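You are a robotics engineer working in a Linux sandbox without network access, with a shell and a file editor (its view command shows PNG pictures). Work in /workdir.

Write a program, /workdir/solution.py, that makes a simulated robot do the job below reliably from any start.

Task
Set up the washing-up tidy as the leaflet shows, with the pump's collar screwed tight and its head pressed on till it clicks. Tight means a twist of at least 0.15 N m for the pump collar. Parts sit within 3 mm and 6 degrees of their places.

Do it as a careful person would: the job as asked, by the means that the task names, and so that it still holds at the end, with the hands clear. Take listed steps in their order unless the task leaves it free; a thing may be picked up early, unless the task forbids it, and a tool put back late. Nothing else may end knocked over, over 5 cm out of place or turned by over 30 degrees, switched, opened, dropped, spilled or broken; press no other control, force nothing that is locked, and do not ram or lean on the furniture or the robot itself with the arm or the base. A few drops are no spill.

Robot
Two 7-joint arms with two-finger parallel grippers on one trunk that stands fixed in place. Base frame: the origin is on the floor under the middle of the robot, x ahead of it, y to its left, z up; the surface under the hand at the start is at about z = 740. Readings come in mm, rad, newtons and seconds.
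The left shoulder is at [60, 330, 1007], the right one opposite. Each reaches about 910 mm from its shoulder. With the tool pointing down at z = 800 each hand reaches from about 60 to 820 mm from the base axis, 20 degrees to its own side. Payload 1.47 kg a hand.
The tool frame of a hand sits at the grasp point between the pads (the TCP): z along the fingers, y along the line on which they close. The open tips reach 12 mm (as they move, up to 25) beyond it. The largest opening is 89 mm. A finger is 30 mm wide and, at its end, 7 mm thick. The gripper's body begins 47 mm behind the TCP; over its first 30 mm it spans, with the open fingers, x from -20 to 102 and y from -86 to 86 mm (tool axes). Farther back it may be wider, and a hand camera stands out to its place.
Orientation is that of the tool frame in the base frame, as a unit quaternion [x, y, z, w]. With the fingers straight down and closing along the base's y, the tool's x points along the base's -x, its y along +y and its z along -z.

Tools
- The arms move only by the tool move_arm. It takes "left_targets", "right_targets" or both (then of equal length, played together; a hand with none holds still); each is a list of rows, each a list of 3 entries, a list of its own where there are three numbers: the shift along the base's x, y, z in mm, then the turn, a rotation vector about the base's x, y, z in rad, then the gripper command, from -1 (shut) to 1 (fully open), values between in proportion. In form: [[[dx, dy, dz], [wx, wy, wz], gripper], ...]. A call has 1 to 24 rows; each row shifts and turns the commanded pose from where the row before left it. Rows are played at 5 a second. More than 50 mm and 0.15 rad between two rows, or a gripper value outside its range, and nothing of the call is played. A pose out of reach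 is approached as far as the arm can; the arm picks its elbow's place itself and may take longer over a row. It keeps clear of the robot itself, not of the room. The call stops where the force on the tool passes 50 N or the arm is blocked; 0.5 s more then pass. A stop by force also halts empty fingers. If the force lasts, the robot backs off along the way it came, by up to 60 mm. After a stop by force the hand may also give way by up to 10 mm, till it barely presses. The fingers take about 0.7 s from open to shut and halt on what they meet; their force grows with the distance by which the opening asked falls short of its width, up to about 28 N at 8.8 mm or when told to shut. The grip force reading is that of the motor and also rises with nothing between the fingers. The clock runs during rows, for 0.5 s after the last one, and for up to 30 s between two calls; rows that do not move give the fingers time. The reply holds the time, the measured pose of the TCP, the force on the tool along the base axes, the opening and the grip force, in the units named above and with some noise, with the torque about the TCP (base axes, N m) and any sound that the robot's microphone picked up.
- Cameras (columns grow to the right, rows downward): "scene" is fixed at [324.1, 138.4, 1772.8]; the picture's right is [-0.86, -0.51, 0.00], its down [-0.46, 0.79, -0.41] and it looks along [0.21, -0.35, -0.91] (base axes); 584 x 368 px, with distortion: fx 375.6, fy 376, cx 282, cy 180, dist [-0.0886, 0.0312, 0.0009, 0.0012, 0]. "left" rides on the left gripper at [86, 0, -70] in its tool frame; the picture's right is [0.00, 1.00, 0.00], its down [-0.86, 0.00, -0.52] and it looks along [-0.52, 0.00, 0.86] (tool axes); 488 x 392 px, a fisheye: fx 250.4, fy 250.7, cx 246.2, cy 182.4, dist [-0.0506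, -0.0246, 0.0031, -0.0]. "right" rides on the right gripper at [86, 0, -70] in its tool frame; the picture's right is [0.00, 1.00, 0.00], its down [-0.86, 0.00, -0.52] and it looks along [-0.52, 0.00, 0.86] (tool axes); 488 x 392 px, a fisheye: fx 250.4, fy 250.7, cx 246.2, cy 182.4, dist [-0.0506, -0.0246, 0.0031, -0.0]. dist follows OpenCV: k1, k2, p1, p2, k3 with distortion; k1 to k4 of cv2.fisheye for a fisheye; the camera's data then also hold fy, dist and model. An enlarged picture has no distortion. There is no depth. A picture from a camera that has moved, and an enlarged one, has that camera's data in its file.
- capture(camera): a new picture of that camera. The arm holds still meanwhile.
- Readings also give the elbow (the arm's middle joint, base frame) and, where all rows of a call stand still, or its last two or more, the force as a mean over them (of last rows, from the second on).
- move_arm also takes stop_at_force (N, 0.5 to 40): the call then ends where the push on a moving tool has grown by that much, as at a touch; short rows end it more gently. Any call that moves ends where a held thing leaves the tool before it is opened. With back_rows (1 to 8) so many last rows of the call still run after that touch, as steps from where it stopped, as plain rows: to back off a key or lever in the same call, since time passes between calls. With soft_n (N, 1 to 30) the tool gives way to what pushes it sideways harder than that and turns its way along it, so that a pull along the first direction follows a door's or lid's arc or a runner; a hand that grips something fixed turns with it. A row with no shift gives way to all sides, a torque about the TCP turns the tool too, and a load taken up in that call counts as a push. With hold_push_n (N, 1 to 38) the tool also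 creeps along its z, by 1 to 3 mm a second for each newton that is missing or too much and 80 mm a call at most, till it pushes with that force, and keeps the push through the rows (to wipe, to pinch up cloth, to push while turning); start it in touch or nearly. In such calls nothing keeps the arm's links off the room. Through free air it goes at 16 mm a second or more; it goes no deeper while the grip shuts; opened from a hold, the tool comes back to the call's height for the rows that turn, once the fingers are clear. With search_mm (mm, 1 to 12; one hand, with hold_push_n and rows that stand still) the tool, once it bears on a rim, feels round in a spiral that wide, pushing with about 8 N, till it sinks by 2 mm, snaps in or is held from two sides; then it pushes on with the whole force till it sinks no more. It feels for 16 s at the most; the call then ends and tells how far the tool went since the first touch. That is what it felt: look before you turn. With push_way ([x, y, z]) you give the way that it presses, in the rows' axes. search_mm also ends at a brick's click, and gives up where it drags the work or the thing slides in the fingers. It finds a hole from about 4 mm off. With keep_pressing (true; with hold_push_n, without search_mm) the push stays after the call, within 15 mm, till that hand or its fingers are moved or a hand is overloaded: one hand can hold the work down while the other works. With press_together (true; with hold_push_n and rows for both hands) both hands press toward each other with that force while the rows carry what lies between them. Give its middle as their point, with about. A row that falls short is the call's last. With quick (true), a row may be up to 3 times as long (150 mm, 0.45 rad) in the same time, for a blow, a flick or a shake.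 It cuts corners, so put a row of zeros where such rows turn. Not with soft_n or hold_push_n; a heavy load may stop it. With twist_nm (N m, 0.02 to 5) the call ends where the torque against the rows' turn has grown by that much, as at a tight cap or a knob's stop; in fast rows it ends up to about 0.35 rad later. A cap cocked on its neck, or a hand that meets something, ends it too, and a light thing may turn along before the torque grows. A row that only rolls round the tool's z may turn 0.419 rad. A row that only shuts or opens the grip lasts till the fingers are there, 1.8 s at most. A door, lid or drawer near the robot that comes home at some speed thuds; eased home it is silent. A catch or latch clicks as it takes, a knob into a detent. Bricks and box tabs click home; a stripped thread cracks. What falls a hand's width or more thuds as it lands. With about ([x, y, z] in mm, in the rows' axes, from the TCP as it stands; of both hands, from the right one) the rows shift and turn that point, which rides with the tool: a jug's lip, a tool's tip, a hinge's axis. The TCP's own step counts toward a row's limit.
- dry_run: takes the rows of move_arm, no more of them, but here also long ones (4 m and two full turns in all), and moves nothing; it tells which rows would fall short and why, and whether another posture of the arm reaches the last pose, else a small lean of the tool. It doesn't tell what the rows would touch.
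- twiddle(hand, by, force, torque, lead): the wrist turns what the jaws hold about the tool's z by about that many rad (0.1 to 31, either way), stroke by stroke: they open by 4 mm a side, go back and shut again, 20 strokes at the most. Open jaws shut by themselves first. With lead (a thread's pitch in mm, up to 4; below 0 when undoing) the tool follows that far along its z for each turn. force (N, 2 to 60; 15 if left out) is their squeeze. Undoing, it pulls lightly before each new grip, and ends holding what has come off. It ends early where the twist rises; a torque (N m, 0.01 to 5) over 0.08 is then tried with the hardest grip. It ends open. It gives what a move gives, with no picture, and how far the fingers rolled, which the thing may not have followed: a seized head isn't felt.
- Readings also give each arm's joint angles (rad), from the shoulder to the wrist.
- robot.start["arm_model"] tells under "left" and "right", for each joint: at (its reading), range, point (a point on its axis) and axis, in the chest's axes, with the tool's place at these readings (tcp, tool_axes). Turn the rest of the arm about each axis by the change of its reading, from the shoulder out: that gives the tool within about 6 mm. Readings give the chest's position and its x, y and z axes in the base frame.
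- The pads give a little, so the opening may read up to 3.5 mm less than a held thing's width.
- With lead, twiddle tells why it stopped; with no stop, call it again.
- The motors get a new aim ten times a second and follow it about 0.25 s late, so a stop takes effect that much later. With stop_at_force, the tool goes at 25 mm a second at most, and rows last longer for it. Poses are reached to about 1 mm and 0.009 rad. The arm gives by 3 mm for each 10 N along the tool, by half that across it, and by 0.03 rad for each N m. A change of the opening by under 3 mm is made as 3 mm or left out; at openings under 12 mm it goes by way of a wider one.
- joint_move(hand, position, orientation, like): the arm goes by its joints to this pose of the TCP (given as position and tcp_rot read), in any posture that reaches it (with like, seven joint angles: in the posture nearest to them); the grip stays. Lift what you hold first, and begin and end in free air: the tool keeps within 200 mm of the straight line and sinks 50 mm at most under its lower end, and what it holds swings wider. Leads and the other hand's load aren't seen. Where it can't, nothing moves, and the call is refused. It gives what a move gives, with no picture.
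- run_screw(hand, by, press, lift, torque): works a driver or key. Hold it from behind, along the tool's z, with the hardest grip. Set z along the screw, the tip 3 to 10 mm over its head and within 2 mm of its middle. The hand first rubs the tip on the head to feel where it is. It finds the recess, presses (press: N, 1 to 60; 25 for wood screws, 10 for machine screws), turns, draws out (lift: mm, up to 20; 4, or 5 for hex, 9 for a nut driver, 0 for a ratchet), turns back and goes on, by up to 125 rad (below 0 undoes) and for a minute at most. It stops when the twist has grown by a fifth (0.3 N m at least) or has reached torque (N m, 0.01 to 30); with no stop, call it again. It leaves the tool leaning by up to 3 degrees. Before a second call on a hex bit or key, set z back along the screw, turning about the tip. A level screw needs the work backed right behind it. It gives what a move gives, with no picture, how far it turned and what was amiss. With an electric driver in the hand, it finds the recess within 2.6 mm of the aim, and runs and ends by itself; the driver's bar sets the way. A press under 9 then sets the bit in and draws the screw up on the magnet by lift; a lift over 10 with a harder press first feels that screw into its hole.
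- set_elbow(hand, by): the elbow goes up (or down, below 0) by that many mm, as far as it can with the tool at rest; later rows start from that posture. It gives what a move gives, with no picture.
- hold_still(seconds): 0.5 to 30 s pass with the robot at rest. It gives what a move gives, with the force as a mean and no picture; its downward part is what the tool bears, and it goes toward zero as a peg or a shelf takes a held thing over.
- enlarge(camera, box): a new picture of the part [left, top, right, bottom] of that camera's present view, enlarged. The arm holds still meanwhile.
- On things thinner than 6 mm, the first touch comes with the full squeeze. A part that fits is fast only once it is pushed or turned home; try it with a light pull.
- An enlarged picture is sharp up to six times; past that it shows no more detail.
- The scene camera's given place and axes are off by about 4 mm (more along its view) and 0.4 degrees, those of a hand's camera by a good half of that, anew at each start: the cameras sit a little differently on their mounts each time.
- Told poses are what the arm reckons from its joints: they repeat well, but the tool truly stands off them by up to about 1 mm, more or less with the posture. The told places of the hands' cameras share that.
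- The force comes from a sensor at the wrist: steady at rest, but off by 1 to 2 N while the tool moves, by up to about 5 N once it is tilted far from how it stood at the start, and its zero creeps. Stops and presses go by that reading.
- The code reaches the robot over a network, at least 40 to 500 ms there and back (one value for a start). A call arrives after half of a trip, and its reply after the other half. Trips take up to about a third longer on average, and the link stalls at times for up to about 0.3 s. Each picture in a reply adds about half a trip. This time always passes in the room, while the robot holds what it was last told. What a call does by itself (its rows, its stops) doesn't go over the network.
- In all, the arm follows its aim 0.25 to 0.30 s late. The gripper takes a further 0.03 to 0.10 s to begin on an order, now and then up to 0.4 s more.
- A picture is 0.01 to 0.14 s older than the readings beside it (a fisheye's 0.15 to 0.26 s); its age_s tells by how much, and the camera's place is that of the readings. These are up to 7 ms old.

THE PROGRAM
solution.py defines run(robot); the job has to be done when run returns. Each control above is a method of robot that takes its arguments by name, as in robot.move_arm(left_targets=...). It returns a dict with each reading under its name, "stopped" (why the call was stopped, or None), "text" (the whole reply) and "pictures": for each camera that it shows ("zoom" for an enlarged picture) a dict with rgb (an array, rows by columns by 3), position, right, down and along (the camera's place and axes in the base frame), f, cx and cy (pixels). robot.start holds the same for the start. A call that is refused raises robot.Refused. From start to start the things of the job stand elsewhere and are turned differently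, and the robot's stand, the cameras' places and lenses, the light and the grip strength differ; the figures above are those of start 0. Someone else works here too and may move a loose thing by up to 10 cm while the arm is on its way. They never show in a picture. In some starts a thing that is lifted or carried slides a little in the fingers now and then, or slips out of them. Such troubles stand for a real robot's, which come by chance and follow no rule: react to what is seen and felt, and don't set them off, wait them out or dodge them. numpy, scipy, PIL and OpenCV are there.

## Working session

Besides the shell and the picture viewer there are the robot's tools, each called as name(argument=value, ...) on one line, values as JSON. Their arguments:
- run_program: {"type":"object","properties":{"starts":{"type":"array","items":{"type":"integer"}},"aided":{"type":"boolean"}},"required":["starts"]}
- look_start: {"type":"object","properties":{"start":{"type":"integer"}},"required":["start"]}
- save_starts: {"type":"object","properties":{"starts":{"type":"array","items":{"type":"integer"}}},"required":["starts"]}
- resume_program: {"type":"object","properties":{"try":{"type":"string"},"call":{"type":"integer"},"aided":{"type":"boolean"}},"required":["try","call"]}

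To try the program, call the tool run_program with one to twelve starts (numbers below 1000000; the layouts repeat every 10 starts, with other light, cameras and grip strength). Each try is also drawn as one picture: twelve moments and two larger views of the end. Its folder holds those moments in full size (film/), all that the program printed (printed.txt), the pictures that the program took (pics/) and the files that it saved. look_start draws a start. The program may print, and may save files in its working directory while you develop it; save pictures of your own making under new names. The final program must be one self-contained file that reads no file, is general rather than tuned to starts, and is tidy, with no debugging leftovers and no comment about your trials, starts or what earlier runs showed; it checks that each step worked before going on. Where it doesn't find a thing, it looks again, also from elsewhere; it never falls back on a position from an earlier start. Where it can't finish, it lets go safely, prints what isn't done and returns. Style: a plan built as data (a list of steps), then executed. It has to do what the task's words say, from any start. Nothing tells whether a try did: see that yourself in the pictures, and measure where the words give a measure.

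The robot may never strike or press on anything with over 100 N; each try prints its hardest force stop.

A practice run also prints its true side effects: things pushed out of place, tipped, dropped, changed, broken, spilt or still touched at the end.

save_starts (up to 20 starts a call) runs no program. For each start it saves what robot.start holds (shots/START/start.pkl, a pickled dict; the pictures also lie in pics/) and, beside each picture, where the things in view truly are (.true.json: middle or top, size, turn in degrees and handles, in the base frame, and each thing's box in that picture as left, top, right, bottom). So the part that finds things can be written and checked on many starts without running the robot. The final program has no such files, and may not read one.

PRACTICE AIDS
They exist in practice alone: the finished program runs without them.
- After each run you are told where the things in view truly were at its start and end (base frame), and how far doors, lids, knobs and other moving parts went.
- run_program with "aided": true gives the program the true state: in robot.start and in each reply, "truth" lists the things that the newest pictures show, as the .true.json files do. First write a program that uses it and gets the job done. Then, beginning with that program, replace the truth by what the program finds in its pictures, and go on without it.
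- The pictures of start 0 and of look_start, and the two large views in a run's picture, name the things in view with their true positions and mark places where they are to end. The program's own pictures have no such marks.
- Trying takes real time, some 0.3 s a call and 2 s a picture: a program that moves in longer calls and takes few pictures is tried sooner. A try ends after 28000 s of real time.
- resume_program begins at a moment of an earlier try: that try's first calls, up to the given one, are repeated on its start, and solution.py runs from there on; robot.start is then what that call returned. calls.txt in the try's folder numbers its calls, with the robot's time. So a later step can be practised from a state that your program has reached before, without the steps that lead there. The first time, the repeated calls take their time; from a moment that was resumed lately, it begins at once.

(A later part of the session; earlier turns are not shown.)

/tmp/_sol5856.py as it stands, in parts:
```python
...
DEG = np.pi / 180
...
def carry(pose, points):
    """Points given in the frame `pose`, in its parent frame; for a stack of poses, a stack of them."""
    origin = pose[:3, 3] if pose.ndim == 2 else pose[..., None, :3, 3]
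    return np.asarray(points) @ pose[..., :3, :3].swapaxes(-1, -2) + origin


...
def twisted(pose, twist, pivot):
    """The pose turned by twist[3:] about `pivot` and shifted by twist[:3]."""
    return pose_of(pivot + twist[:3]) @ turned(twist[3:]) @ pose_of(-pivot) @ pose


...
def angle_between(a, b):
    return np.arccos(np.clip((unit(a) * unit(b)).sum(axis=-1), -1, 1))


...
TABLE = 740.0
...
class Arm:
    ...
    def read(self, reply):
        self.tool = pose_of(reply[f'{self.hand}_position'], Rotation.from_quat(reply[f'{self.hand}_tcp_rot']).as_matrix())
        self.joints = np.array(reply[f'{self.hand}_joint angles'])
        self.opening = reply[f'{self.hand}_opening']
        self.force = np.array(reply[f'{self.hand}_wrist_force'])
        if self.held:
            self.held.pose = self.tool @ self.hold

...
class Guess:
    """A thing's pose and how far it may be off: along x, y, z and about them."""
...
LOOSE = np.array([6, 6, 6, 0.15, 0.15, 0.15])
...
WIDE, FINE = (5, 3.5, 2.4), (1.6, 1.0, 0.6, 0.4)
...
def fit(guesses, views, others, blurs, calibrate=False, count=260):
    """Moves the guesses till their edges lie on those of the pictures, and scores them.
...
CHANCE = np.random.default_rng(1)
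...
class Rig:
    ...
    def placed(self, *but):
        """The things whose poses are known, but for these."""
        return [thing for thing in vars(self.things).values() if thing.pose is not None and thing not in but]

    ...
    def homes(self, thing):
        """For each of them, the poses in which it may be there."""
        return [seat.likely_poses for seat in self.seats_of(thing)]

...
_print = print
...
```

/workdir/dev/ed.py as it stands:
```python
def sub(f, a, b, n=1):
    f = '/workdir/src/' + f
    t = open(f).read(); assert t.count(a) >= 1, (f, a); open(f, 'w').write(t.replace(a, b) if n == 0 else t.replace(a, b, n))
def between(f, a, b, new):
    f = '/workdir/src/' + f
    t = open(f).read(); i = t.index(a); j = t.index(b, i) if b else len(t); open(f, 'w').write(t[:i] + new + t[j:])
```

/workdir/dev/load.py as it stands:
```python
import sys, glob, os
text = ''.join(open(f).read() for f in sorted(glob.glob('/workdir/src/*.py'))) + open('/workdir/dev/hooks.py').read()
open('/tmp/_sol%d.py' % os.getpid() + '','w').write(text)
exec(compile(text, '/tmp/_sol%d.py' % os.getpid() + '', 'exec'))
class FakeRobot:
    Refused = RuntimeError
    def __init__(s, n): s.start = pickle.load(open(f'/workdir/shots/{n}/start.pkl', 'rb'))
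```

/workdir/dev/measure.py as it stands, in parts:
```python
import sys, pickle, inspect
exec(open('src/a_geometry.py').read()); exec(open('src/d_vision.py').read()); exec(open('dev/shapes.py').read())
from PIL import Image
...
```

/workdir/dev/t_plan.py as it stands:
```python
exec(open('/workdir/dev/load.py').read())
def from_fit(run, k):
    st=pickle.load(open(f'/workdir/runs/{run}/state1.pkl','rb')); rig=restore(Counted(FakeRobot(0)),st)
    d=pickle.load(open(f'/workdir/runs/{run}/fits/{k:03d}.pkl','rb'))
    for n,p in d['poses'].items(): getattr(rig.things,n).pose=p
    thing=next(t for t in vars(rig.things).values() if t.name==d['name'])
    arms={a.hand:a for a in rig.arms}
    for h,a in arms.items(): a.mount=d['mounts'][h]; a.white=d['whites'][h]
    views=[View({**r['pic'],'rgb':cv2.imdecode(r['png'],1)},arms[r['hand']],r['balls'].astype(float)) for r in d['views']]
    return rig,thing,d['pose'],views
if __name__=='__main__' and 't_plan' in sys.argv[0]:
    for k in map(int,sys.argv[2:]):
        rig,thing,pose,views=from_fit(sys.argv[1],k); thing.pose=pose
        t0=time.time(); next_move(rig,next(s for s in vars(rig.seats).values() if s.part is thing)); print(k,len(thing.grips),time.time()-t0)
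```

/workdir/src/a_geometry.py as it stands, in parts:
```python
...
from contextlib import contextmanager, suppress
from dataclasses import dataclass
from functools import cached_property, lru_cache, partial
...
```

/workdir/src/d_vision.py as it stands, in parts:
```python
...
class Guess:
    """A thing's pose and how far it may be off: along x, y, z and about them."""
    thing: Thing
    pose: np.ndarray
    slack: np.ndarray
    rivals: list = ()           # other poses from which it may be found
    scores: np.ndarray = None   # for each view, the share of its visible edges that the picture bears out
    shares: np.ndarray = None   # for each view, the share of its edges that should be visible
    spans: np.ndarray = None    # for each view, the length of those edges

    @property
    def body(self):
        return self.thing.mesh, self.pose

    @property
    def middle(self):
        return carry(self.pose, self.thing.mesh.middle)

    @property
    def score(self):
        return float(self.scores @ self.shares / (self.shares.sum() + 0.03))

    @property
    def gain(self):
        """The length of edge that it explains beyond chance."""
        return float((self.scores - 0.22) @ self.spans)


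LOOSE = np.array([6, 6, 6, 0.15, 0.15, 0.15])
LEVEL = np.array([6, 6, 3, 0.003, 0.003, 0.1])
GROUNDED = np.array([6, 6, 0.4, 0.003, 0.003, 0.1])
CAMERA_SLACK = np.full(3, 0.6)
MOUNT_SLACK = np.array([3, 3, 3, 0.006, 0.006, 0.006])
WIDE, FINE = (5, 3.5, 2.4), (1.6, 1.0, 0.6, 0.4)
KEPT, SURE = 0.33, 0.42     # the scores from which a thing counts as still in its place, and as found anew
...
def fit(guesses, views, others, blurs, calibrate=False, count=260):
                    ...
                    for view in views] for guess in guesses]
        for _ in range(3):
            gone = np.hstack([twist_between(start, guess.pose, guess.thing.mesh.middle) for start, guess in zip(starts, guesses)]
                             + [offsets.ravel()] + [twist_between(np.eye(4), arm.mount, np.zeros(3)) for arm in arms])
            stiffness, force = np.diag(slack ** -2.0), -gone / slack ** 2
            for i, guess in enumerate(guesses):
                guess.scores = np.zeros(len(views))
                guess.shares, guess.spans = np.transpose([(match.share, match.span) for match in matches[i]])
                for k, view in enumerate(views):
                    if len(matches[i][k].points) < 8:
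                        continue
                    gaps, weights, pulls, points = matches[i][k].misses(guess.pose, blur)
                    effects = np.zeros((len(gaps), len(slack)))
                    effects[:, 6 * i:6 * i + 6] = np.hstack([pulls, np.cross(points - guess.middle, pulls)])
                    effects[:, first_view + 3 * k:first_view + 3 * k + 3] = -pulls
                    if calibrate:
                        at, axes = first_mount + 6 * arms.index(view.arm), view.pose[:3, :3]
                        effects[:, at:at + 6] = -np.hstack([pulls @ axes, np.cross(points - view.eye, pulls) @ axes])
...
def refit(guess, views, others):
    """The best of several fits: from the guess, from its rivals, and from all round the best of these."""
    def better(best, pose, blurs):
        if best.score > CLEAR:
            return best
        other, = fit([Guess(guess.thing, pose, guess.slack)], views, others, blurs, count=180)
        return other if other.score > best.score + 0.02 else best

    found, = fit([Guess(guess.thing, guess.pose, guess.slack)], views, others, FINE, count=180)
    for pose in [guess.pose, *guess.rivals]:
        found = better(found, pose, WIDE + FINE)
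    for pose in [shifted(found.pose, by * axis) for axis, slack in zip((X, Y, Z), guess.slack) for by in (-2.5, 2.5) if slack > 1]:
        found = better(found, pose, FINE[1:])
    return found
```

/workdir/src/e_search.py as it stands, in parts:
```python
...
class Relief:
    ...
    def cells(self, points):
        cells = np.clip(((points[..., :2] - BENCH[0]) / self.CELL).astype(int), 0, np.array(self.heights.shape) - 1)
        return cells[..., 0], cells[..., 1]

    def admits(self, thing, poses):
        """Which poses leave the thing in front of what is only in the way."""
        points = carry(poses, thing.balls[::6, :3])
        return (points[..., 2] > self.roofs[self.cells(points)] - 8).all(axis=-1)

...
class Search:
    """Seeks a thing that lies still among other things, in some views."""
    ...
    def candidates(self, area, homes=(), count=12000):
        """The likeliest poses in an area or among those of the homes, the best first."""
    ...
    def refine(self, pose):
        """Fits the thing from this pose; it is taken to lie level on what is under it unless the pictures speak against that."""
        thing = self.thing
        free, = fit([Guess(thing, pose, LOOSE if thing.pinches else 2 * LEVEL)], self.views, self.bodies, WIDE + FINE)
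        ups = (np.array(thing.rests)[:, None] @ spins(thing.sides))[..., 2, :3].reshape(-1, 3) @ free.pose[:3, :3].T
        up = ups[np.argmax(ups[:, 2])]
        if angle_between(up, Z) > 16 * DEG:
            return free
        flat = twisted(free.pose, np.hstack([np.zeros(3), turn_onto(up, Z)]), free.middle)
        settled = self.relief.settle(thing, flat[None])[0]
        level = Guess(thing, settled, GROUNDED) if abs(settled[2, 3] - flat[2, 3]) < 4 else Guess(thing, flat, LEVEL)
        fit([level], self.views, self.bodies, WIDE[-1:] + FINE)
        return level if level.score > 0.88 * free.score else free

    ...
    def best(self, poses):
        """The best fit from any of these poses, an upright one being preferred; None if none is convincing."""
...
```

View /tmp/m.jpg

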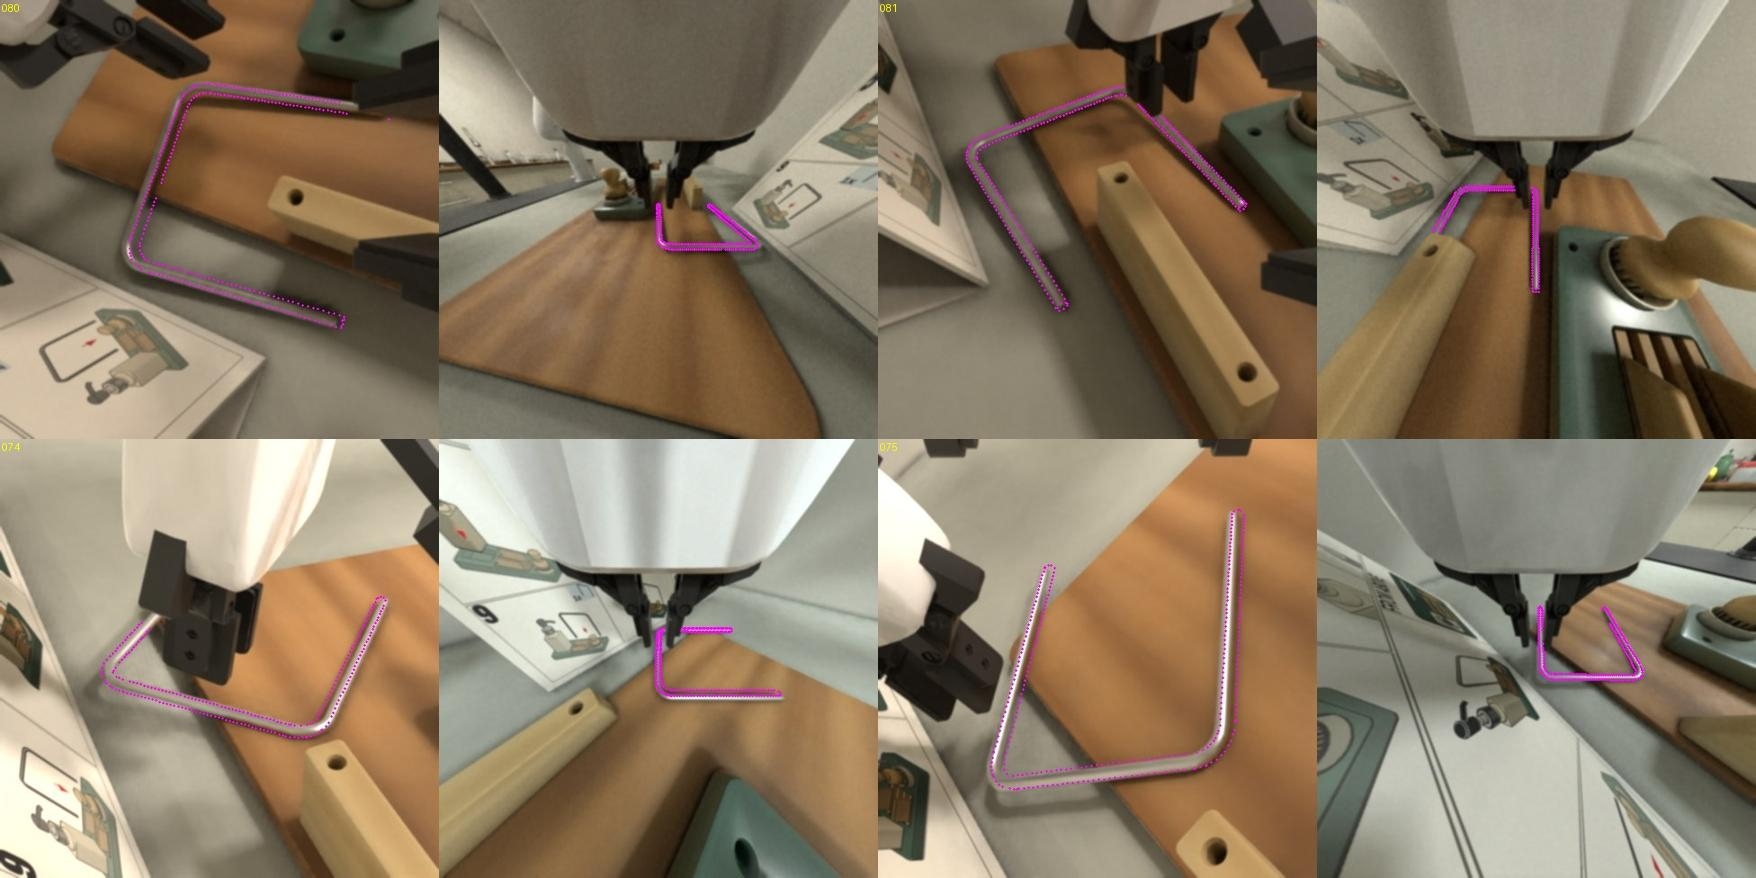

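```bash
cd /workdir; export OMP_NUM_THREADS=1 OPENBLAS_NUM_THREADS=1; cat > /tmp/t2.py <<'E'
import sys; sys.argv=['x']
exec(open('/workdir/dev/t_plan.py').read())
cases=[('021_start32',k) for k in range(79,87)]+[('021_start34',k) for k in (67,68,69,72,74,75,76,78)]+[('021_start38',k) for k in (85,86,87)]+[('020_start22',k) for k in (94,95,96,97)]
for run,k in cases:
    rig,thing,pose,views=from_fit(run,k)
    others=[(t.mesh,t.pose) for t in rig.placed(thing)]
    t0=time.time(); res=[]
    for i in range(30):
        p=pose if i==0 else twisted(pose,CHANCE.normal(size=6)*(3,3,3,.03,.03,.03),carry(pose,thing.mesh.middle))
        g,=fit([Guess(thing,p,LOOSE)],views,others,FINE[1:],count=180); res.append(g)
    res2=sorted(res,key=lambda g:-g.score)
    f=lambda g:'%.2f %s t%.1f low %.1f'%(g.score,np.round(g.middle,1),angle_between(g.pose[:3,2],Z)/DEG,carry(g.pose,thing.mesh.points)[:,2].min())
    _print(run[-2:],k,'was',f(res[0]),'| best',f(res2[0]),'| 2nd',f(res2[1]),'%.1fs'%(time.time()-t0),flush=True)
E
python3 /tmp/t2.py
```

```text
32 79 was 0.63 [ 695.8 -211.2  752.6] t87.0 low 741.3 | best 0.63 [ 695.6 -211.3  753.1] t87.3 low 742.0 | 2nd 0.63 [ 695.7 -210.8  752.7] t86.9 low 741.1 1.7s
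32 80 was 0.63 [ 693.9 -203.9  747.8] t87.2 low 736.4 | best 0.63 [ 693.9 -203.8  747.8] t87.1 low 736.4 | 2nd 0.63 [ 693.9 -203.9  747.8] t87.2 low 736.4 1.1s
32 81 was 0.66 [ 696.1 -207.3  753.4] t88.1 low 743.0 | best 0.67 [ 696.1 -206.9  753.5] t87.9 low 742.8 | 2nd 0.67 [ 696.  -206.4  753.4] t87.6 low 742.3 1.2s
32 82 was 0.59 [ 694.3 -204.6  747.3] t86.7 low 735.6 | best 0.63 [ 693.  -204.6  747.5] t86.8 low 735.9 | 2nd 0.60 [ 694.7 -210.1  745.5] t87.1 low 734.8 1.3s
32 83 was 0.48 [ 696.6 -208.9  752.4] t91.4 low 745.0 | best 0.48 [ 696.6 -208.9  752.4] t91.4 low 745.0 | 2nd 0.47 [ 695.3 -208.5  749. ] t90.8 low 740.1 1.2s
32 84 was 0.63 [ 696.2 -207.5  753.7] t88.5 low 744.1 | best 0.63 [ 696.2 -207.5  753.7] t88.5 low 744.1 | 2nd 0.63 [ 696.2 -207.6  753.8] t88.6 low 744.3 1.2s
32 85 was 0.55 [ 695.7 -208.4  752. ] t88.2 low 742.2 | best 0.55 [ 695.7 -208.4  752. ] t88.2 low 742.2 | 2nd 0.51 [ 696.3 -209.2  751.5] t89.2 low 743.0 1.3s
32 86 was 0.64 [ 695.2 -205.8  749.8] t87.0 low 736.7 | best 0.64 [ 695.2 -205.8  749.8] t87.0 low 736.7 | 2nd 0.64 [ 695.2 -205.8  749.8] t87.0 low 736.7 1.3s
34 67 was 0.59 [ 710.  -135.9  753.1] t89.0 low 743.5 | best 0.59 [ 710.  -135.9  753.1] t89.0 low 743.5 | 2nd 0.59 [ 710.  -135.9  752.9] t89.1 low 743.3 1.3s
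34 68 was 0.56 [ 712.6 -135.3  751.8] t87.7 low 743.2 | best 0.65 [ 707.2 -133.8  746.4] t87.5 low 736.0 | 2nd 0.61 [ 710.  -134.9  752.9] t87.5 low 743.4 1.3s
34 69 was 0.54 [ 712.8 -135.1  751.4] t87.6 low 740.4 | best 0.54 [ 712.8 -135.1  751.4] t87.6 low 740.4 | 2nd 0.53 [ 713.3 -137.3  752.3] t88.3 low 742.6 1.3s
34 72 was 0.57 [ 711.5 -135.   752.8] t89.8 low 749.3 | best 0.60 [ 713.3 -135.   752.9] t87.5 low 743.3 | 2nd 0.59 [ 713.5 -134.4  753.1] t91.3 low 746.4 1.3s
34 74 was 0.70 [ 679.5 -205.5  751.2] t90.6 low 747.3 | best 0.70 [ 679.5 -205.5  751.2] t90.6 low 747.3 | 2nd 0.67 [ 680.4 -206.3  748.8] t90.7 low 744.4 1.2s
34 75 was 0.65 [ 675.  -201.3  750.4] t89.6 low 745.8 | best 0.65 [ 675.  -201.3  750.4] t89.6 low 745.8 | 2nd 0.63 [ 674.4 -200.3  750.9] t89.5 low 745.1 1.2s
34 76 was 0.63 [ 676.9 -200.7  753. ] t89.9 low 748.8 | best 0.63 [ 676.9 -200.7  753. ] t89.9 low 748.8 | 2nd 0.63 [ 677.8 -201.2  752.3] t89.8 low 746.5 1.3s
34 78 was 0.58 [ 678.5 -199.5  753.1] t90.5 low 749.4 | best 0.59 [ 678.  -198.5  750.3] t91.0 low 744.5 | 2nd 0.58 [ 678.5 -199.5  753.1] t90.5 low 749.4 1.5s
38 85 was 0.59 [513.2  88.7 750.8] t88.4 low 745.8 | best 0.59 [513.2  88.7 750.8] t88.4 low 745.8 | 2nd 0.59 [516.9  88.2 753.1] t90.1 low 749.7 1.5s
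38 86 was 0.60 [514.3  88.5 752.8] t90.0 low 748.9 | best 0.60 [514.3  88.5 752.8] t90.0 low 748.9 | 2nd 0.53 [518.8  87.4 754.8] t90.1 low 749.8 1.5s
38 87 was 0.73 [513.6  89.9 751. ] t89.7 low 746.9 | best 0.73 [513.6  89.9 751. ] t89.7 low 746.9 | 2nd 0.73 [513.7  89.8 751.1] t89.7 low 746.8 1.5s
22 94 was 0.69 [703.8 -93.5 810.6] t4.7 low 736.5 | best 0.69 [703.8 -93.5 810.6] t4.7 low 736.5 | 2nd 0.69 [703.4 -89.9 806.8] t9.8 low 727.9 1.3s
22 95 was 0.61 [703.8 -89.  817.1] t3.8 low 743.8 | best 0.67 [703.8 -93.6 811.1] t5.3 low 736.4 | 2nd 0.66 [704.1 -91.8 819.6] t1.0 low 749.3 1.2s
22 96 was 0.64 [704.  -94.4 820.7] t6.1 low 745.2 | best 0.70 [704.6 -99.2 824.7] t0.5 low 755.0 | 2nd 0.65 [ 704.8 -100.4  825.6] t1.5 low 754.8 1.2s
22 97 was 0.70 [ 704.7 -100.1  825.3] t0.5 low 755.6 | best 0.70 [ 704.7 -100.1  825.3] t0.5 low 755.6 | 2nd 0.59 [ 706.4 -103.7  829.8] t8.3 low 752.3 1.2s
```

```bash
cd /workdir; python3 - <<'E'
exec(open('/workdir/dev/ed.py').read())
d='d_vision.py'
sub('a_geometry.py',"from dataclasses import dataclass","from dataclasses import dataclass, replace")
sub(d,"""    scores: np.ndarray = None ""","""    ground: callable = None     # gives the height under which none of its points can be
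    scores: np.ndarray = None """)
sub(d,"""                for k, view in enumerate(views):
                    if len(matches""","""                if guess.ground:
                    effects, depths = guess.sunken()
                    stiffness[6 * i:6 * i + 6, 6 * i:6 * i + 6] += effects.T @ effects / 0.3 ** 2
                    force[6 * i:6 * i + 6] += effects.T @ depths / 0.3 ** 2
                for k, view in enumerate(views):
                    if len(matches""")
sub(d,"""        return float((self.scores - 0.22) @ self.spans)
""","""        return float((self.scores - 0.22) @ self.spans)

    def sunken(self):
        \"\"\"For its points that are under the ground: how a shift and turn would raise them, and how deep they are.\"\"\"
        points = carry(self.pose, self.thing.feet)
        depths = self.ground(points) - points[:, 2] - 0.5
        arms = points[depths > 0] - self.middle
        return np.hstack([np.broadcast_to(Z, arms.shape), np.cross(arms, Z)]), depths[depths > 0]
""")
sub(d,"fit([Guess(guess.thing, pose, guess.slack)], views, others, blurs, count=180)","fit([replace(guess, pose=pose)], views, others, blurs, count=180)")
sub(d,"fit([Guess(guess.thing, guess.pose, guess.slack)], views, others, FINE, count=180)","fit([replace(guess)], views, others, FINE, count=180)")
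e='e_search.py'
sub(e,"""    def admits(self, thing, poses):""","""    def ground(self, points):
        \"\"\"The height of the bench or the board under these points.\"\"\"
        return np.minimum(self.heights[self.cells(points)], TABLE + 10)

    def admits(self, thing, poses):""")
sub(e,"""        free, = fit([Guess(thing, pose, LOOSE if thing.pinches else 2 * LEVEL)], self.views, self.bodies, WIDE + FINE)
""","""        free = Guess(thing, pose, LOOSE, ground=self.relief.ground) if thing.pinches else Guess(thing, pose, 2 * LEVEL)
        fit([free], self.views, self.bodies, WIDE + FINE)
""")
E
export OMP_NUM_THREADS=1 OPENBLAS_NUM_THREADS=1; cat > /tmp/t2.py <<'E'
import sys; sys.argv=['x']
exec(open('/workdir/dev/t_plan.py').read())
def show(*a): pass
cases=[('021_start32',k) for k in range(79,87)]+[('021_start34',k) for k in (67,68,69,72,74,75,76,78)]+[('021_start38',k) for k in (80,83,85,86,87)]+[('020_start22',k) for k in (94,95,96,97)]
for run,k in cases:
    rig,thing,pose,views=from_fit(run,k)
    t0=time.time(); S=Search(thing,views,rig.placed(thing))
    rivals=S.candidates(carry(pose, thing.mesh.middle)[:2] + [[-30], [30]], rig.homes(thing), 2400)
    p0=thing.pose if thing.pose is not None else pose
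    g=S.best([p0]+rivals[:4])
    f=lambda p:'%s t%.1f low %.1f'%(np.round(carry(p,thing.mesh.middle),1),angle_between(p[:3,2],Z)/DEG,carry(p,thing.mesh.points)[:,2].min())
    _print(run[-2:],k,'was',f(pose),'| now',g and ('%.2f '%g.score+f(g.pose)),'%.1fs'%(time.time()-t0),flush=True)
E
python3 /tmp/t2.py
```

```text
32 79 was [ 695.7 -211.1  752.7] t87.0 low 741.4 | now 0.63 [ 695.7 -211.2  752.8] t87.1 low 741.5 2.2s
32 80 was [ 694.2 -205.3  748.1] t86.7 low 735.7 | now 0.56 [ 695.7 -207.8  753.5] t88.2 low 744.5 1.9s
32 81 was [ 696.  -206.3  753.4] t87.5 low 742.2 | now 0.67 [ 696.  -206.2  753.4] t87.5 low 742.1 2.2s
32 82 was [ 693.  -204.6  747.5] t86.7 low 735.9 | now 0.57 [ 695.9 -208.2  753.8] t88.4 low 744.8 2.2s
32 83 was [ 696.5 -208.5  752.4] t91.1 low 745.3 | now 0.47 [ 696.5 -208.9  752.4] t91.3 low 745.0 2.5s
32 84 was [ 696.2 -207.6  753.7] t88.5 low 744.1 | now 0.63 [ 696.2 -207.6  753.7] t88.5 low 744.1 2.3s
32 85 was [ 695.7 -208.4  751.9] t88.2 low 742.2 | now 0.55 [ 695.8 -208.4  752. ] t88.3 low 742.3 1.9s
32 86 was [ 695.3 -206.3  749.8] t87.0 low 736.6 | now 0.59 [ 695.7 -208.1  753.8] t88.4 low 744.9 2.3s
34 67 was [ 710.  -135.9  753.1] t89.0 low 743.5 | now 0.59 [ 710.  -135.9  753.1] t89.0 low 743.5 1.9s
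34 68 was [ 712.6 -134.8  752.9] t88.3 low 744.2 | now 0.56 [ 708.4 -134.9  752.8] t89.7 low 749.5 2.0s
34 69 was [ 712.8 -135.1  751.3] t87.6 low 740.3 | now 0.54 [ 712.8 -135.1  751.3] t87.6 low 740.3 2.2s
34 72 was [ 711.5 -135.   752.5] t89.9 low 749.2 | now 0.57 [ 711.5 -135.   752.5] t89.9 low 749.2 1.6s
34 74 was [ 679.6 -205.3  751.5] t90.3 low 748.0 | now 0.71 [ 679.6 -205.3  751.5] t90.3 low 748.0 1.9s
34 75 was [ 674.9 -201.1  751. ] t89.7 low 746.8 | now 0.66 [ 674.9 -201.1  751. ] t89.7 low 746.8 1.6s
34 76 was [ 676.  -200.4  753.2] t90.0 low 750.1 | now 0.65 [ 676.  -200.4  753.2] t90.0 low 750.1 1.7s
34 78 was [ 678.4 -199.6  752.7] t90.3 low 749.4 | now 0.59 [ 678.4 -199.6  752.7] t90.3 low 749.4 1.9s
38 80 was [ 780.2 -345.   796. ] t143.5 low 739.6 | now 0.56 [ 780.3 -344.9  796. ] t143.5 low 739.5 1.9s
38 83 was [ 778.1 -346.6  795.8] t143.5 low 739.6 | now 0.65 [ 778.1 -346.6  795.9] t143.5 low 739.6 1.8s
38 85 was [513.3  88.6 751.8] t89.9 low 748.4 | now 0.58 [513.3  88.5 751.8] t89.8 low 748.6 1.4s
38 86 was [514.4  88.8 752.5] t90.0 low 748.9 | now 0.60 [514.4  88.8 752.4] t90.0 low 748.8 1.4s
38 87 was [513.5  89.9 751. ] t89.8 low 747.2 | now 0.72 [513.4  90.  751.1] t89.9 low 747.5 1.7s
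22 94 was [703.8 -92.5 811.9] t4.8 low 737.7 | now 0.67 [704.2 -96.9 822.1] t3.9 low 748.8 1.9s
22 95 was [704.2 -92.9 820. ] t0.6 low 750.2 | now 0.67 [704.2 -92.9 820. ] t0.6 low 750.1 1.9s
22 96 was [704.5 -98.6 824. ] t1.1 low 753.6 | now 0.66 [704.3 -97.6 823.2] t2.2 low 751.5 1.8s
22 97 was [ 704.7 -100.6  825.7] t0.8 low 755.7 | now 0.71 [ 704.7 -100.6  825.7] t0.8 low 755.7 1.8s
```

```bash
cd /workdir && ls && wc -l src/*.py && cat src/j_job.py
```

```text
dev
old
pics
runs
shots
solution.py
src
start0
   196 src/a_geometry.py
   145 src/b_body.py
   245 src/c_things.py
   269 src/d_vision.py
   231 src/e_search.py
   281 src/f_room.py
   169 src/g_rig.py
   213 src/h_sight.py
   341 src/j_job.py
  2090 total


# ---------------------------------------------------------------- handling the parts

TIGHT = 0.23        # the twist to which the collar is screwed, in N m
PITCH = 3.0         # of its thread


def come_near(rig, arm, at, grip):
    """Brings the hand, opened for a grip, to where it can slide in to the pose `at`."""
    rig.open_to(arm, gap_for(grip['width']))
    rig.travel(arm, withdrawn(at, grip['stand_off']), at)


def close_on(rig, arm, thing, at, grip):
    """Slides the fingers round a thing, shuts them and checks that they hold it."""
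    blocked = rig.slide(arm, withdrawn(at, grip['stand_off'] - 12), 5, stop_at_force=6)
    if not blocked and rig.slide(arm, at, 4, stop_at_force=5):
        rig.slide(arm, withdrawn(arm.tool, 1.5))
    blocked = length((arm.tool - at)[:3, 3]) > 4.5
    if not blocked:
        rig.open_to(arm, 0)
    log('   gripped', arm.opening, 'of', grip['width'], 'off', np.round(twist_between(at, arm.tool, np.zeros(3))[:3], 1), 'force', arm.force)  # dev
    if blocked or abs(arm.opening - grip['width'] + 1) > 3.5:
        let_go(rig, arm, grip)
        thing.lose()
        raise Setback(f'the fingers missed the {thing.name}')


def let_go(rig, arm, grip):
    rig.open_to(arm, gap_for(grip['width']))
    rig.slide(arm, withdrawn(arm.tool, grip['stand_off']), 5, stop_at_force=12)


def pick_up(rig, thing, move):
    """Takes a last look at a thing, lifts it and measures how it lies in the fingers; False if it is not as planned."""
    arm, grip, thing.pose = move.arm, move.grip, move.start
    come_near(rig, arm, move.start @ grip['tool'], grip)
    confirm(rig, thing, arm)
    change = twist_between(move.start, thing.pose, thing.mesh.middle)
    if length(change[:3]) > 5 or length(change[3:]) > 9 * DEG:
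        log('   changed', np.round(change, 2))  # dev
        return False
    close_on(rig, arm, thing, thing.pose @ grip['tool'], grip)
    rise = rig.room(arm, thing).rise(thing, thing.pose)
    arm.held, arm.hold, arm.grip, arm.source = thing, inv(arm.tool) @ thing.pose, grip, arm.tool
    if rig.slide(arm, shifted(arm.tool, rise * Z), 5, stop_at_force=12):
        release_at(rig, arm, arm.source)
        thing.lose()
        raise Setback(f'the {thing.name} does not come free')
    views = two_views(rig, landmarks(thing), corners(thing, 18), [thing], arm)
    if measure(rig, [guess_hold(arm)], views):
        raise Setback(f'the {thing.name} is not seen in the fingers')
    return True


def lower(rig, arm, at, height):
    """Lowers the tool to `at`, gently from that height on, till its load bears; tells how far above `at` that was."""
    for above, step, force in ((height, 4, 6), (3, 3, 6), (-8, 1, 4)):
        if arm.tool[2, 3] > at[2, 3] + above and rig.slide(arm, shifted(at, above * Z), step, stop_at_force=force):
            break
    log('   bears at', np.round(twist_between(at, arm.tool, np.zeros(3)) * [1, 1, 1, 57.3, 57.3, 57.3], 1), 'force', arm.force)  # dev
    return arm.tool[2, 3] - at[2, 3]


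def release_at(rig, arm, at):
    lower(rig, arm, at, 10)
    let_go(rig, arm, arm.grip)


def set_down(rig, arm, at):
    """Carries the load to where the tool has the pose `at`, and leaves it there."""
    rig.travel(arm, shifted(at, rig.room(arm).rise(arm.held, at @ arm.hold) * Z), at)
    arm.held.stopovers += 1
    release_at(rig, arm, at)


def line_up(rig, arm, seat):
    """Holds the load just over its seat, lined up by sight, and gives the tool's pose that seats it."""
    for _ in range(4):
        views = seat_views(rig, seat, arm)
        unseen = measure(rig, [guess_hold(arm), guess_upright(seat.base)], views)
        if seat.base in unseen:
            seat.base.lose()
        if unseen:
            raise Setback(f'the {unseen[0].name} is not seen where it should be')
        miss, at = seat.miss, seat.nearest @ inv(arm.hold)
        log('   miss', np.round(miss * [1, 1, 1, 57.3, 57.3, 57.3], 1))  # dev
        rig.slide(arm, shifted(at, (seat.depth + HOVER) * Z), 5, stop_at_force=6)
        if length(miss[:2]) < 3 and length(miss[3:]) < 3 * DEG:
            return at
    raise Setback(f'the {seat.part.name} does not stay in line')


def push_down(rig, arm, depth, most):
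    """Presses straight down in small steps till a click, that depth or that many newtons; then eases off."""
    touch, unloaded, clicks = arm.tool, arm.force, rig.clicks
    for _ in range(14):
        sunk = touch[2, 3] - arm.tool[2, 3]
        if rig.clicks > clicks or sunk > depth or arm.force[2] - unloaded[2] > most:
            break
        rig.slide(arm, shifted(touch, -(sunk + 3) * Z), 1.5)
        log('   push', np.round((arm.tool - touch)[:3, 3], 1), arm.force - unloaded, rig.clicks)  # dev
    for _ in range(4):
        if arm.force[2] - unloaded[2] > 3:
            rig.slide(arm, shifted(arm.tool, (arm.force - unloaded) * (0.25, 0.25, 0.55)), 3)
            log('   ease', np.round((arm.tool - touch)[:3, 3], 1), arm.force - unloaded)  # dev


def sink_in(rig, arm, seat, at, asides):
    """Lowers the load into its seat and tells whether it went in.

    Where it catches on the rim, it is lowered again from where the hand has given way to, then from the spots aside.
    """
    for aside in [np.zeros(3), *asides]:
        for _ in range(3):
            short = lower(rig, arm, shifted(at, aside), seat.depth + 2.5)
            if seat.push and short < seat.depth + 3:
                push_down(rig, arm, short + 2, seat.push)
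            if arm.tool[2, 3] - at[2, 3] < seat.entered:
                return True
            aside = (arm.tool - at)[:3, 3] * (1, 1, 0)
        rig.slide(arm, shifted(at, aside + (seat.depth + 5) * Z), 5, stop_at_force=12)
    return False


def put_in(rig, seat, move):
    """Carries the load to its seat and lowers it in; where it stands on the rim, it is lined up anew."""
    arm, hover = move.arm, (seat.depth + HOVER) * Z
    at = move.end @ inv(arm.hold)
    rig.travel(arm, shifted(at, hover + 15 * Z), at)
    for asides in ([], fan(1.4 * X, Z, 6), fan(2.6 * Y, Z, 9)):
        rig.slide(arm, shifted(at, hover), 5, stop_at_force=6)
        at = line_up(rig, arm, seat)
        at = meddle(at, seat, len(asides))  # dev
        if sink_in(rig, arm, seat, at, asides):
            return let_go(rig, arm, move.grip)
    raise Setback(f'the {seat.part.name} does not go in')


def drag(rig, thing, move):
    """Presses the finger tips on a thing and draws it along."""
    arm, at = move.arm, move.start @ move.grip['tool']
    come_near(rig, arm, at, move.grip)
    confirm(rig, thing, arm)
    if thing.apart(thing.pose, move.start) < 2:
        rig.open_to(arm, 0)
        lower(rig, arm, at, 8)
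        rig.slide(arm, shifted(arm.tool, (move.end - move.start)[:3, 3]), 3, hold_push_n=4, push_way=[0, 0, -1])
        rig.slide(arm, shifted(arm.tool, 25 * Z), 5, stop_at_force=12)
        thing.pose = move.end
        thing.lose()


def next_move(rig, seat):
    part = seat.part
    rooms = {arm: rig.room(arm, part, parked=True) for arm in rig.arms}
    move = plan_move(rooms, seat, rig.things.board)
    if move.kind is None and not any(arm.held for arm in rig.arms):
        move = plan_drag(rooms, part)
    if move.kind is None:
        part.lose()
        raise Setback(f'there is no way to move the {part.name}')
    log('  move', part.name, describe(move))  # dev
    return move


def fit_part(rig, seat):
    """Brings a part to its seat, if need be by way of the board, and sees that it sits."""
    need(rig, seat.frame, seat.base, seat.part)
    if length(seat.miss[:3]) < 15 and inspect(rig, seat):
        return
    if seat.part.riders:
        raise Setback(f'the {seat.part.name} is off its place, with other parts on it')
    seat.base.riders.discard(seat.part)
    for _ in range(6):
        need(rig, seat.part)
        move = next_move(rig, seat)
        if move.kind == 'drag':
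            drag(rig, seat.part, move)
        elif pick_up(rig, seat.part, move):
            move = next_move(rig, seat)
            if move.kind == 'set down':
                set_down(rig, move.arm, move.end @ inv(move.arm.hold))
                continue
            put_in(rig, seat, move)
            if inspect(rig, seat, move.arm):
                return
    raise Setback(f'the {seat.part.name} does not get to its place')


def come_over(rig, seat, grips):
    """Brings a hand straight over a part on the pump's axis; gives the arm, the grip and the pose to slide down to."""
    part = seat.part
    options = [(cost, arm, grip, pose) for arm in rig.arms for grip, cost, pose in
               zip(grips, *rate_pose(levelled(part.pose, part.mesh.middle), part.sides, 25, arm, rig.room(arm, part, parked=True), grips))]
    cost, arm, grip, pose = min(options, key=itemgetter(0))
    if cost == np.inf:
        raise Setback(f'no hand gets over the {part.name}')
    come_near(rig, arm, pose @ grip['tool'], grip)
    if not inspect(rig, seat, arm):
        raise Setback(f'the {part.name} has come off')
    return arm, grip, part.turned_like(levelled(part.pose, part.mesh.middle), pose) @ grip['tool']


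def top_grips(thing):
    return thing.grips[(thing.grips['flaw'] == 0) & (thing.grips['tool'][:, 2, 2] < -0.999)]


def screw_on(rig, seat):
    """Puts the collar on the flask's neck and turns it till the twist rises."""
    if seat.part not in seat.base.riders or seat.part.pose is None or seat.base.pose is None:
        fit_part(rig, seat)
    arm, grip, at = come_over(rig, seat, top_grips(seat.part))
    close_on(rig, arm, seat.part, at, grip)
    stopped = rig.call('twiddle', hand=arm.hand, by=22, force=20, torque=TIGHT, lead=PITCH)
    seat.part.pose = shifted(seat.part.pose, (arm.tool[2, 3] - at[2, 3]) * Z)
    let_go(rig, arm, grip)
    if not inspect(rig, seat, arm) or 'torque' not in (stopped or '') or seat.miss[2] < -3:
        raise Setback(f'the {seat.part.name} is not tight yet')


def press_on(rig, seat):
    """Puts the head on the pump's stem; unless it has clicked by then, the finger tips press it home."""
    clicks = rig.clicks
    fit_part(rig, seat)
    if rig.clicks == clicks or seat.miss[2] < -3:
        top = pose_of((seat.part.mesh.points[:, 2].max() + tip_length(0)) * Z, UPSIDE_DOWN)
        arm, grip, at = come_over(rig, seat, np.concatenate([seat.part.grip(spin @ top, 0) for spin in spins(ROUND)]))
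        rig.open_to(arm, 0)
        lower(rig, arm, at, 6)
        push_down(rig, arm, seat.loose + 4, 36)
        rig.slide(arm, shifted(at, 25 * Z))
        if not inspect(rig, seat, arm) or seat.miss[2] < -3:
            raise Setback(f'the {seat.part.name} is not home yet')


def turn_true(rig, seat):
    """Turns the head on its stem till the spout points as the leaflet shows."""
    need(rig, seat.frame, seat.base, seat.part)
    for _ in range(3):
        if abs(seat.miss[5]) < 3.5 * DEG:
            return
        arm, grip, at = come_over(rig, seat, top_grips(seat.part))
        close_on(rig, arm, seat.part, at, grip)
        turn = np.hstack([np.zeros(5), seat.miss[5]])
        rig.slide(arm, twisted(arm.tool, turn, arm.tool[:3, 3]))
        seat.part.pose = twisted(seat.part.pose, turn, arm.tool[:3, 3])
        let_go(rig, arm, grip)
        inspect(rig, seat, arm)
    raise Setback(f'the {seat.part.name} does not stay turned')


def look_all_over(rig, *seats):
    """Looks at the finished tidy, and sees to any part that no longer sits."""
    tray = rig.things.tray
    need(rig, tray, *(seat.part for seat in seats))
    points = np.vstack([landmarks(seat.part)[::6] for seat in seats])
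    views = two_views(rig, points, np.vstack([corners(thing, 5) for thing in tray.stack]), tray.stack)
    unseen = measure(rig, [Guess(thing, thing.pose, LEVEL) for thing in [seat.part for seat in reversed(seats)] + [tray]], views)
    for seat in seats:
        log('   final', seat.part.name, np.round(seat.miss * [1, 1, 1, 57.3, 57.3, 57.3], 1), seat.holds, seat.part in unseen)  # dev
    for seat in [seat for seat in seats if seat.part in unseen or not seat.holds]:
        fit_part(rig, seat)


def draw_back(rig):
    for arm in rig.arms:
        rig.park(arm)


def clear_hands(rig):
    """Puts back what is held, or at least down, and draws the hands away from the bench."""
    for arm in sorted(rig.arms, key=lambda arm: arm.held is not None):
        thing = arm.held
        with suppress(Setback):
            if arm.tool[2, 3] < TALLEST + 40:
                rig.slide(arm, shifted(arm.tool, (rig.room(arm).rise(thing, thing.pose) if thing else 50) * Z), 5, stop_at_force=8)
            if thing:
                set_down(rig, arm, arm.source)
        with suppress(Setback):
            if arm.held:
                release_at(rig, arm, shifted(arm.tool, (TABLE - carry(thing.pose, thing.feet)[:, 2].min()) * Z))
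            rig.park(arm)
        if thing:
            thing.lose()


# ---------------------------------------------------------------- the plan

TRIES = 6


@dataclass
class Step:
    title: str
    action: callable
    seats: tuple = ()


def make_plan(seats):
    return [Step('find the tray and the parts', survey),
            Step('set the sponge cradle into the middle pocket', fit_part, (seats.cradle,)),
            Step('set the brush dish into the round pocket', fit_part, (seats.dish,)),
            Step('stand the brush in its dish', fit_part, (seats.brush,)),
            Step('stand the flask in the square pocket', fit_part, (seats.flask,)),
            Step('hang the pump barrel in the flask', fit_part, (seats.barrel,)),
            Step('screw the collar on tight', screw_on, (seats.collar,)),
            Step('press the pump head on till it clicks', press_on, (seats.head,)),
            Step('point the spout at the cradle', turn_true, (seats.head,)),
            Step('stand the cloth rail in its holes', fit_part, (seats.rail,)),
            Step('check that all still sits', look_all_over, (seats.cradle, seats.dish, seats.brush, seats.flask, seats.head, seats.rail)),
            Step('check the spout', turn_true, (seats.head,)),
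            Step('draw the hands back', draw_back)]


def perform(rig, step):
    """Carries out a step, beginning it anew after a setback; tells whether it was done."""
    for _ in range(TRIES):
        try:
            step.action(rig, *step.seats)
            return True
        except Setback as setback:
            print(f'{step.title}: {setback}')
            clear_hands(rig)
    return False


def run(robot):
    robot = Counted(robot)  # dev
    rig = Rig(robot)
    rig = maybe_resumed(rig)  # dev
    plan = make_plan(rig.seats)
    for done, step in enumerate(plan):
        if skip_step(rig, done, step): continue  # dev
        if not perform(rig, step):
            print('Not done:', '; '.join(step.title for step in plan[done:]))
            verdict(rig)  # dev
            return
    print('The washing-up tidy is set up.')
    verdict(rig)  # dev
```

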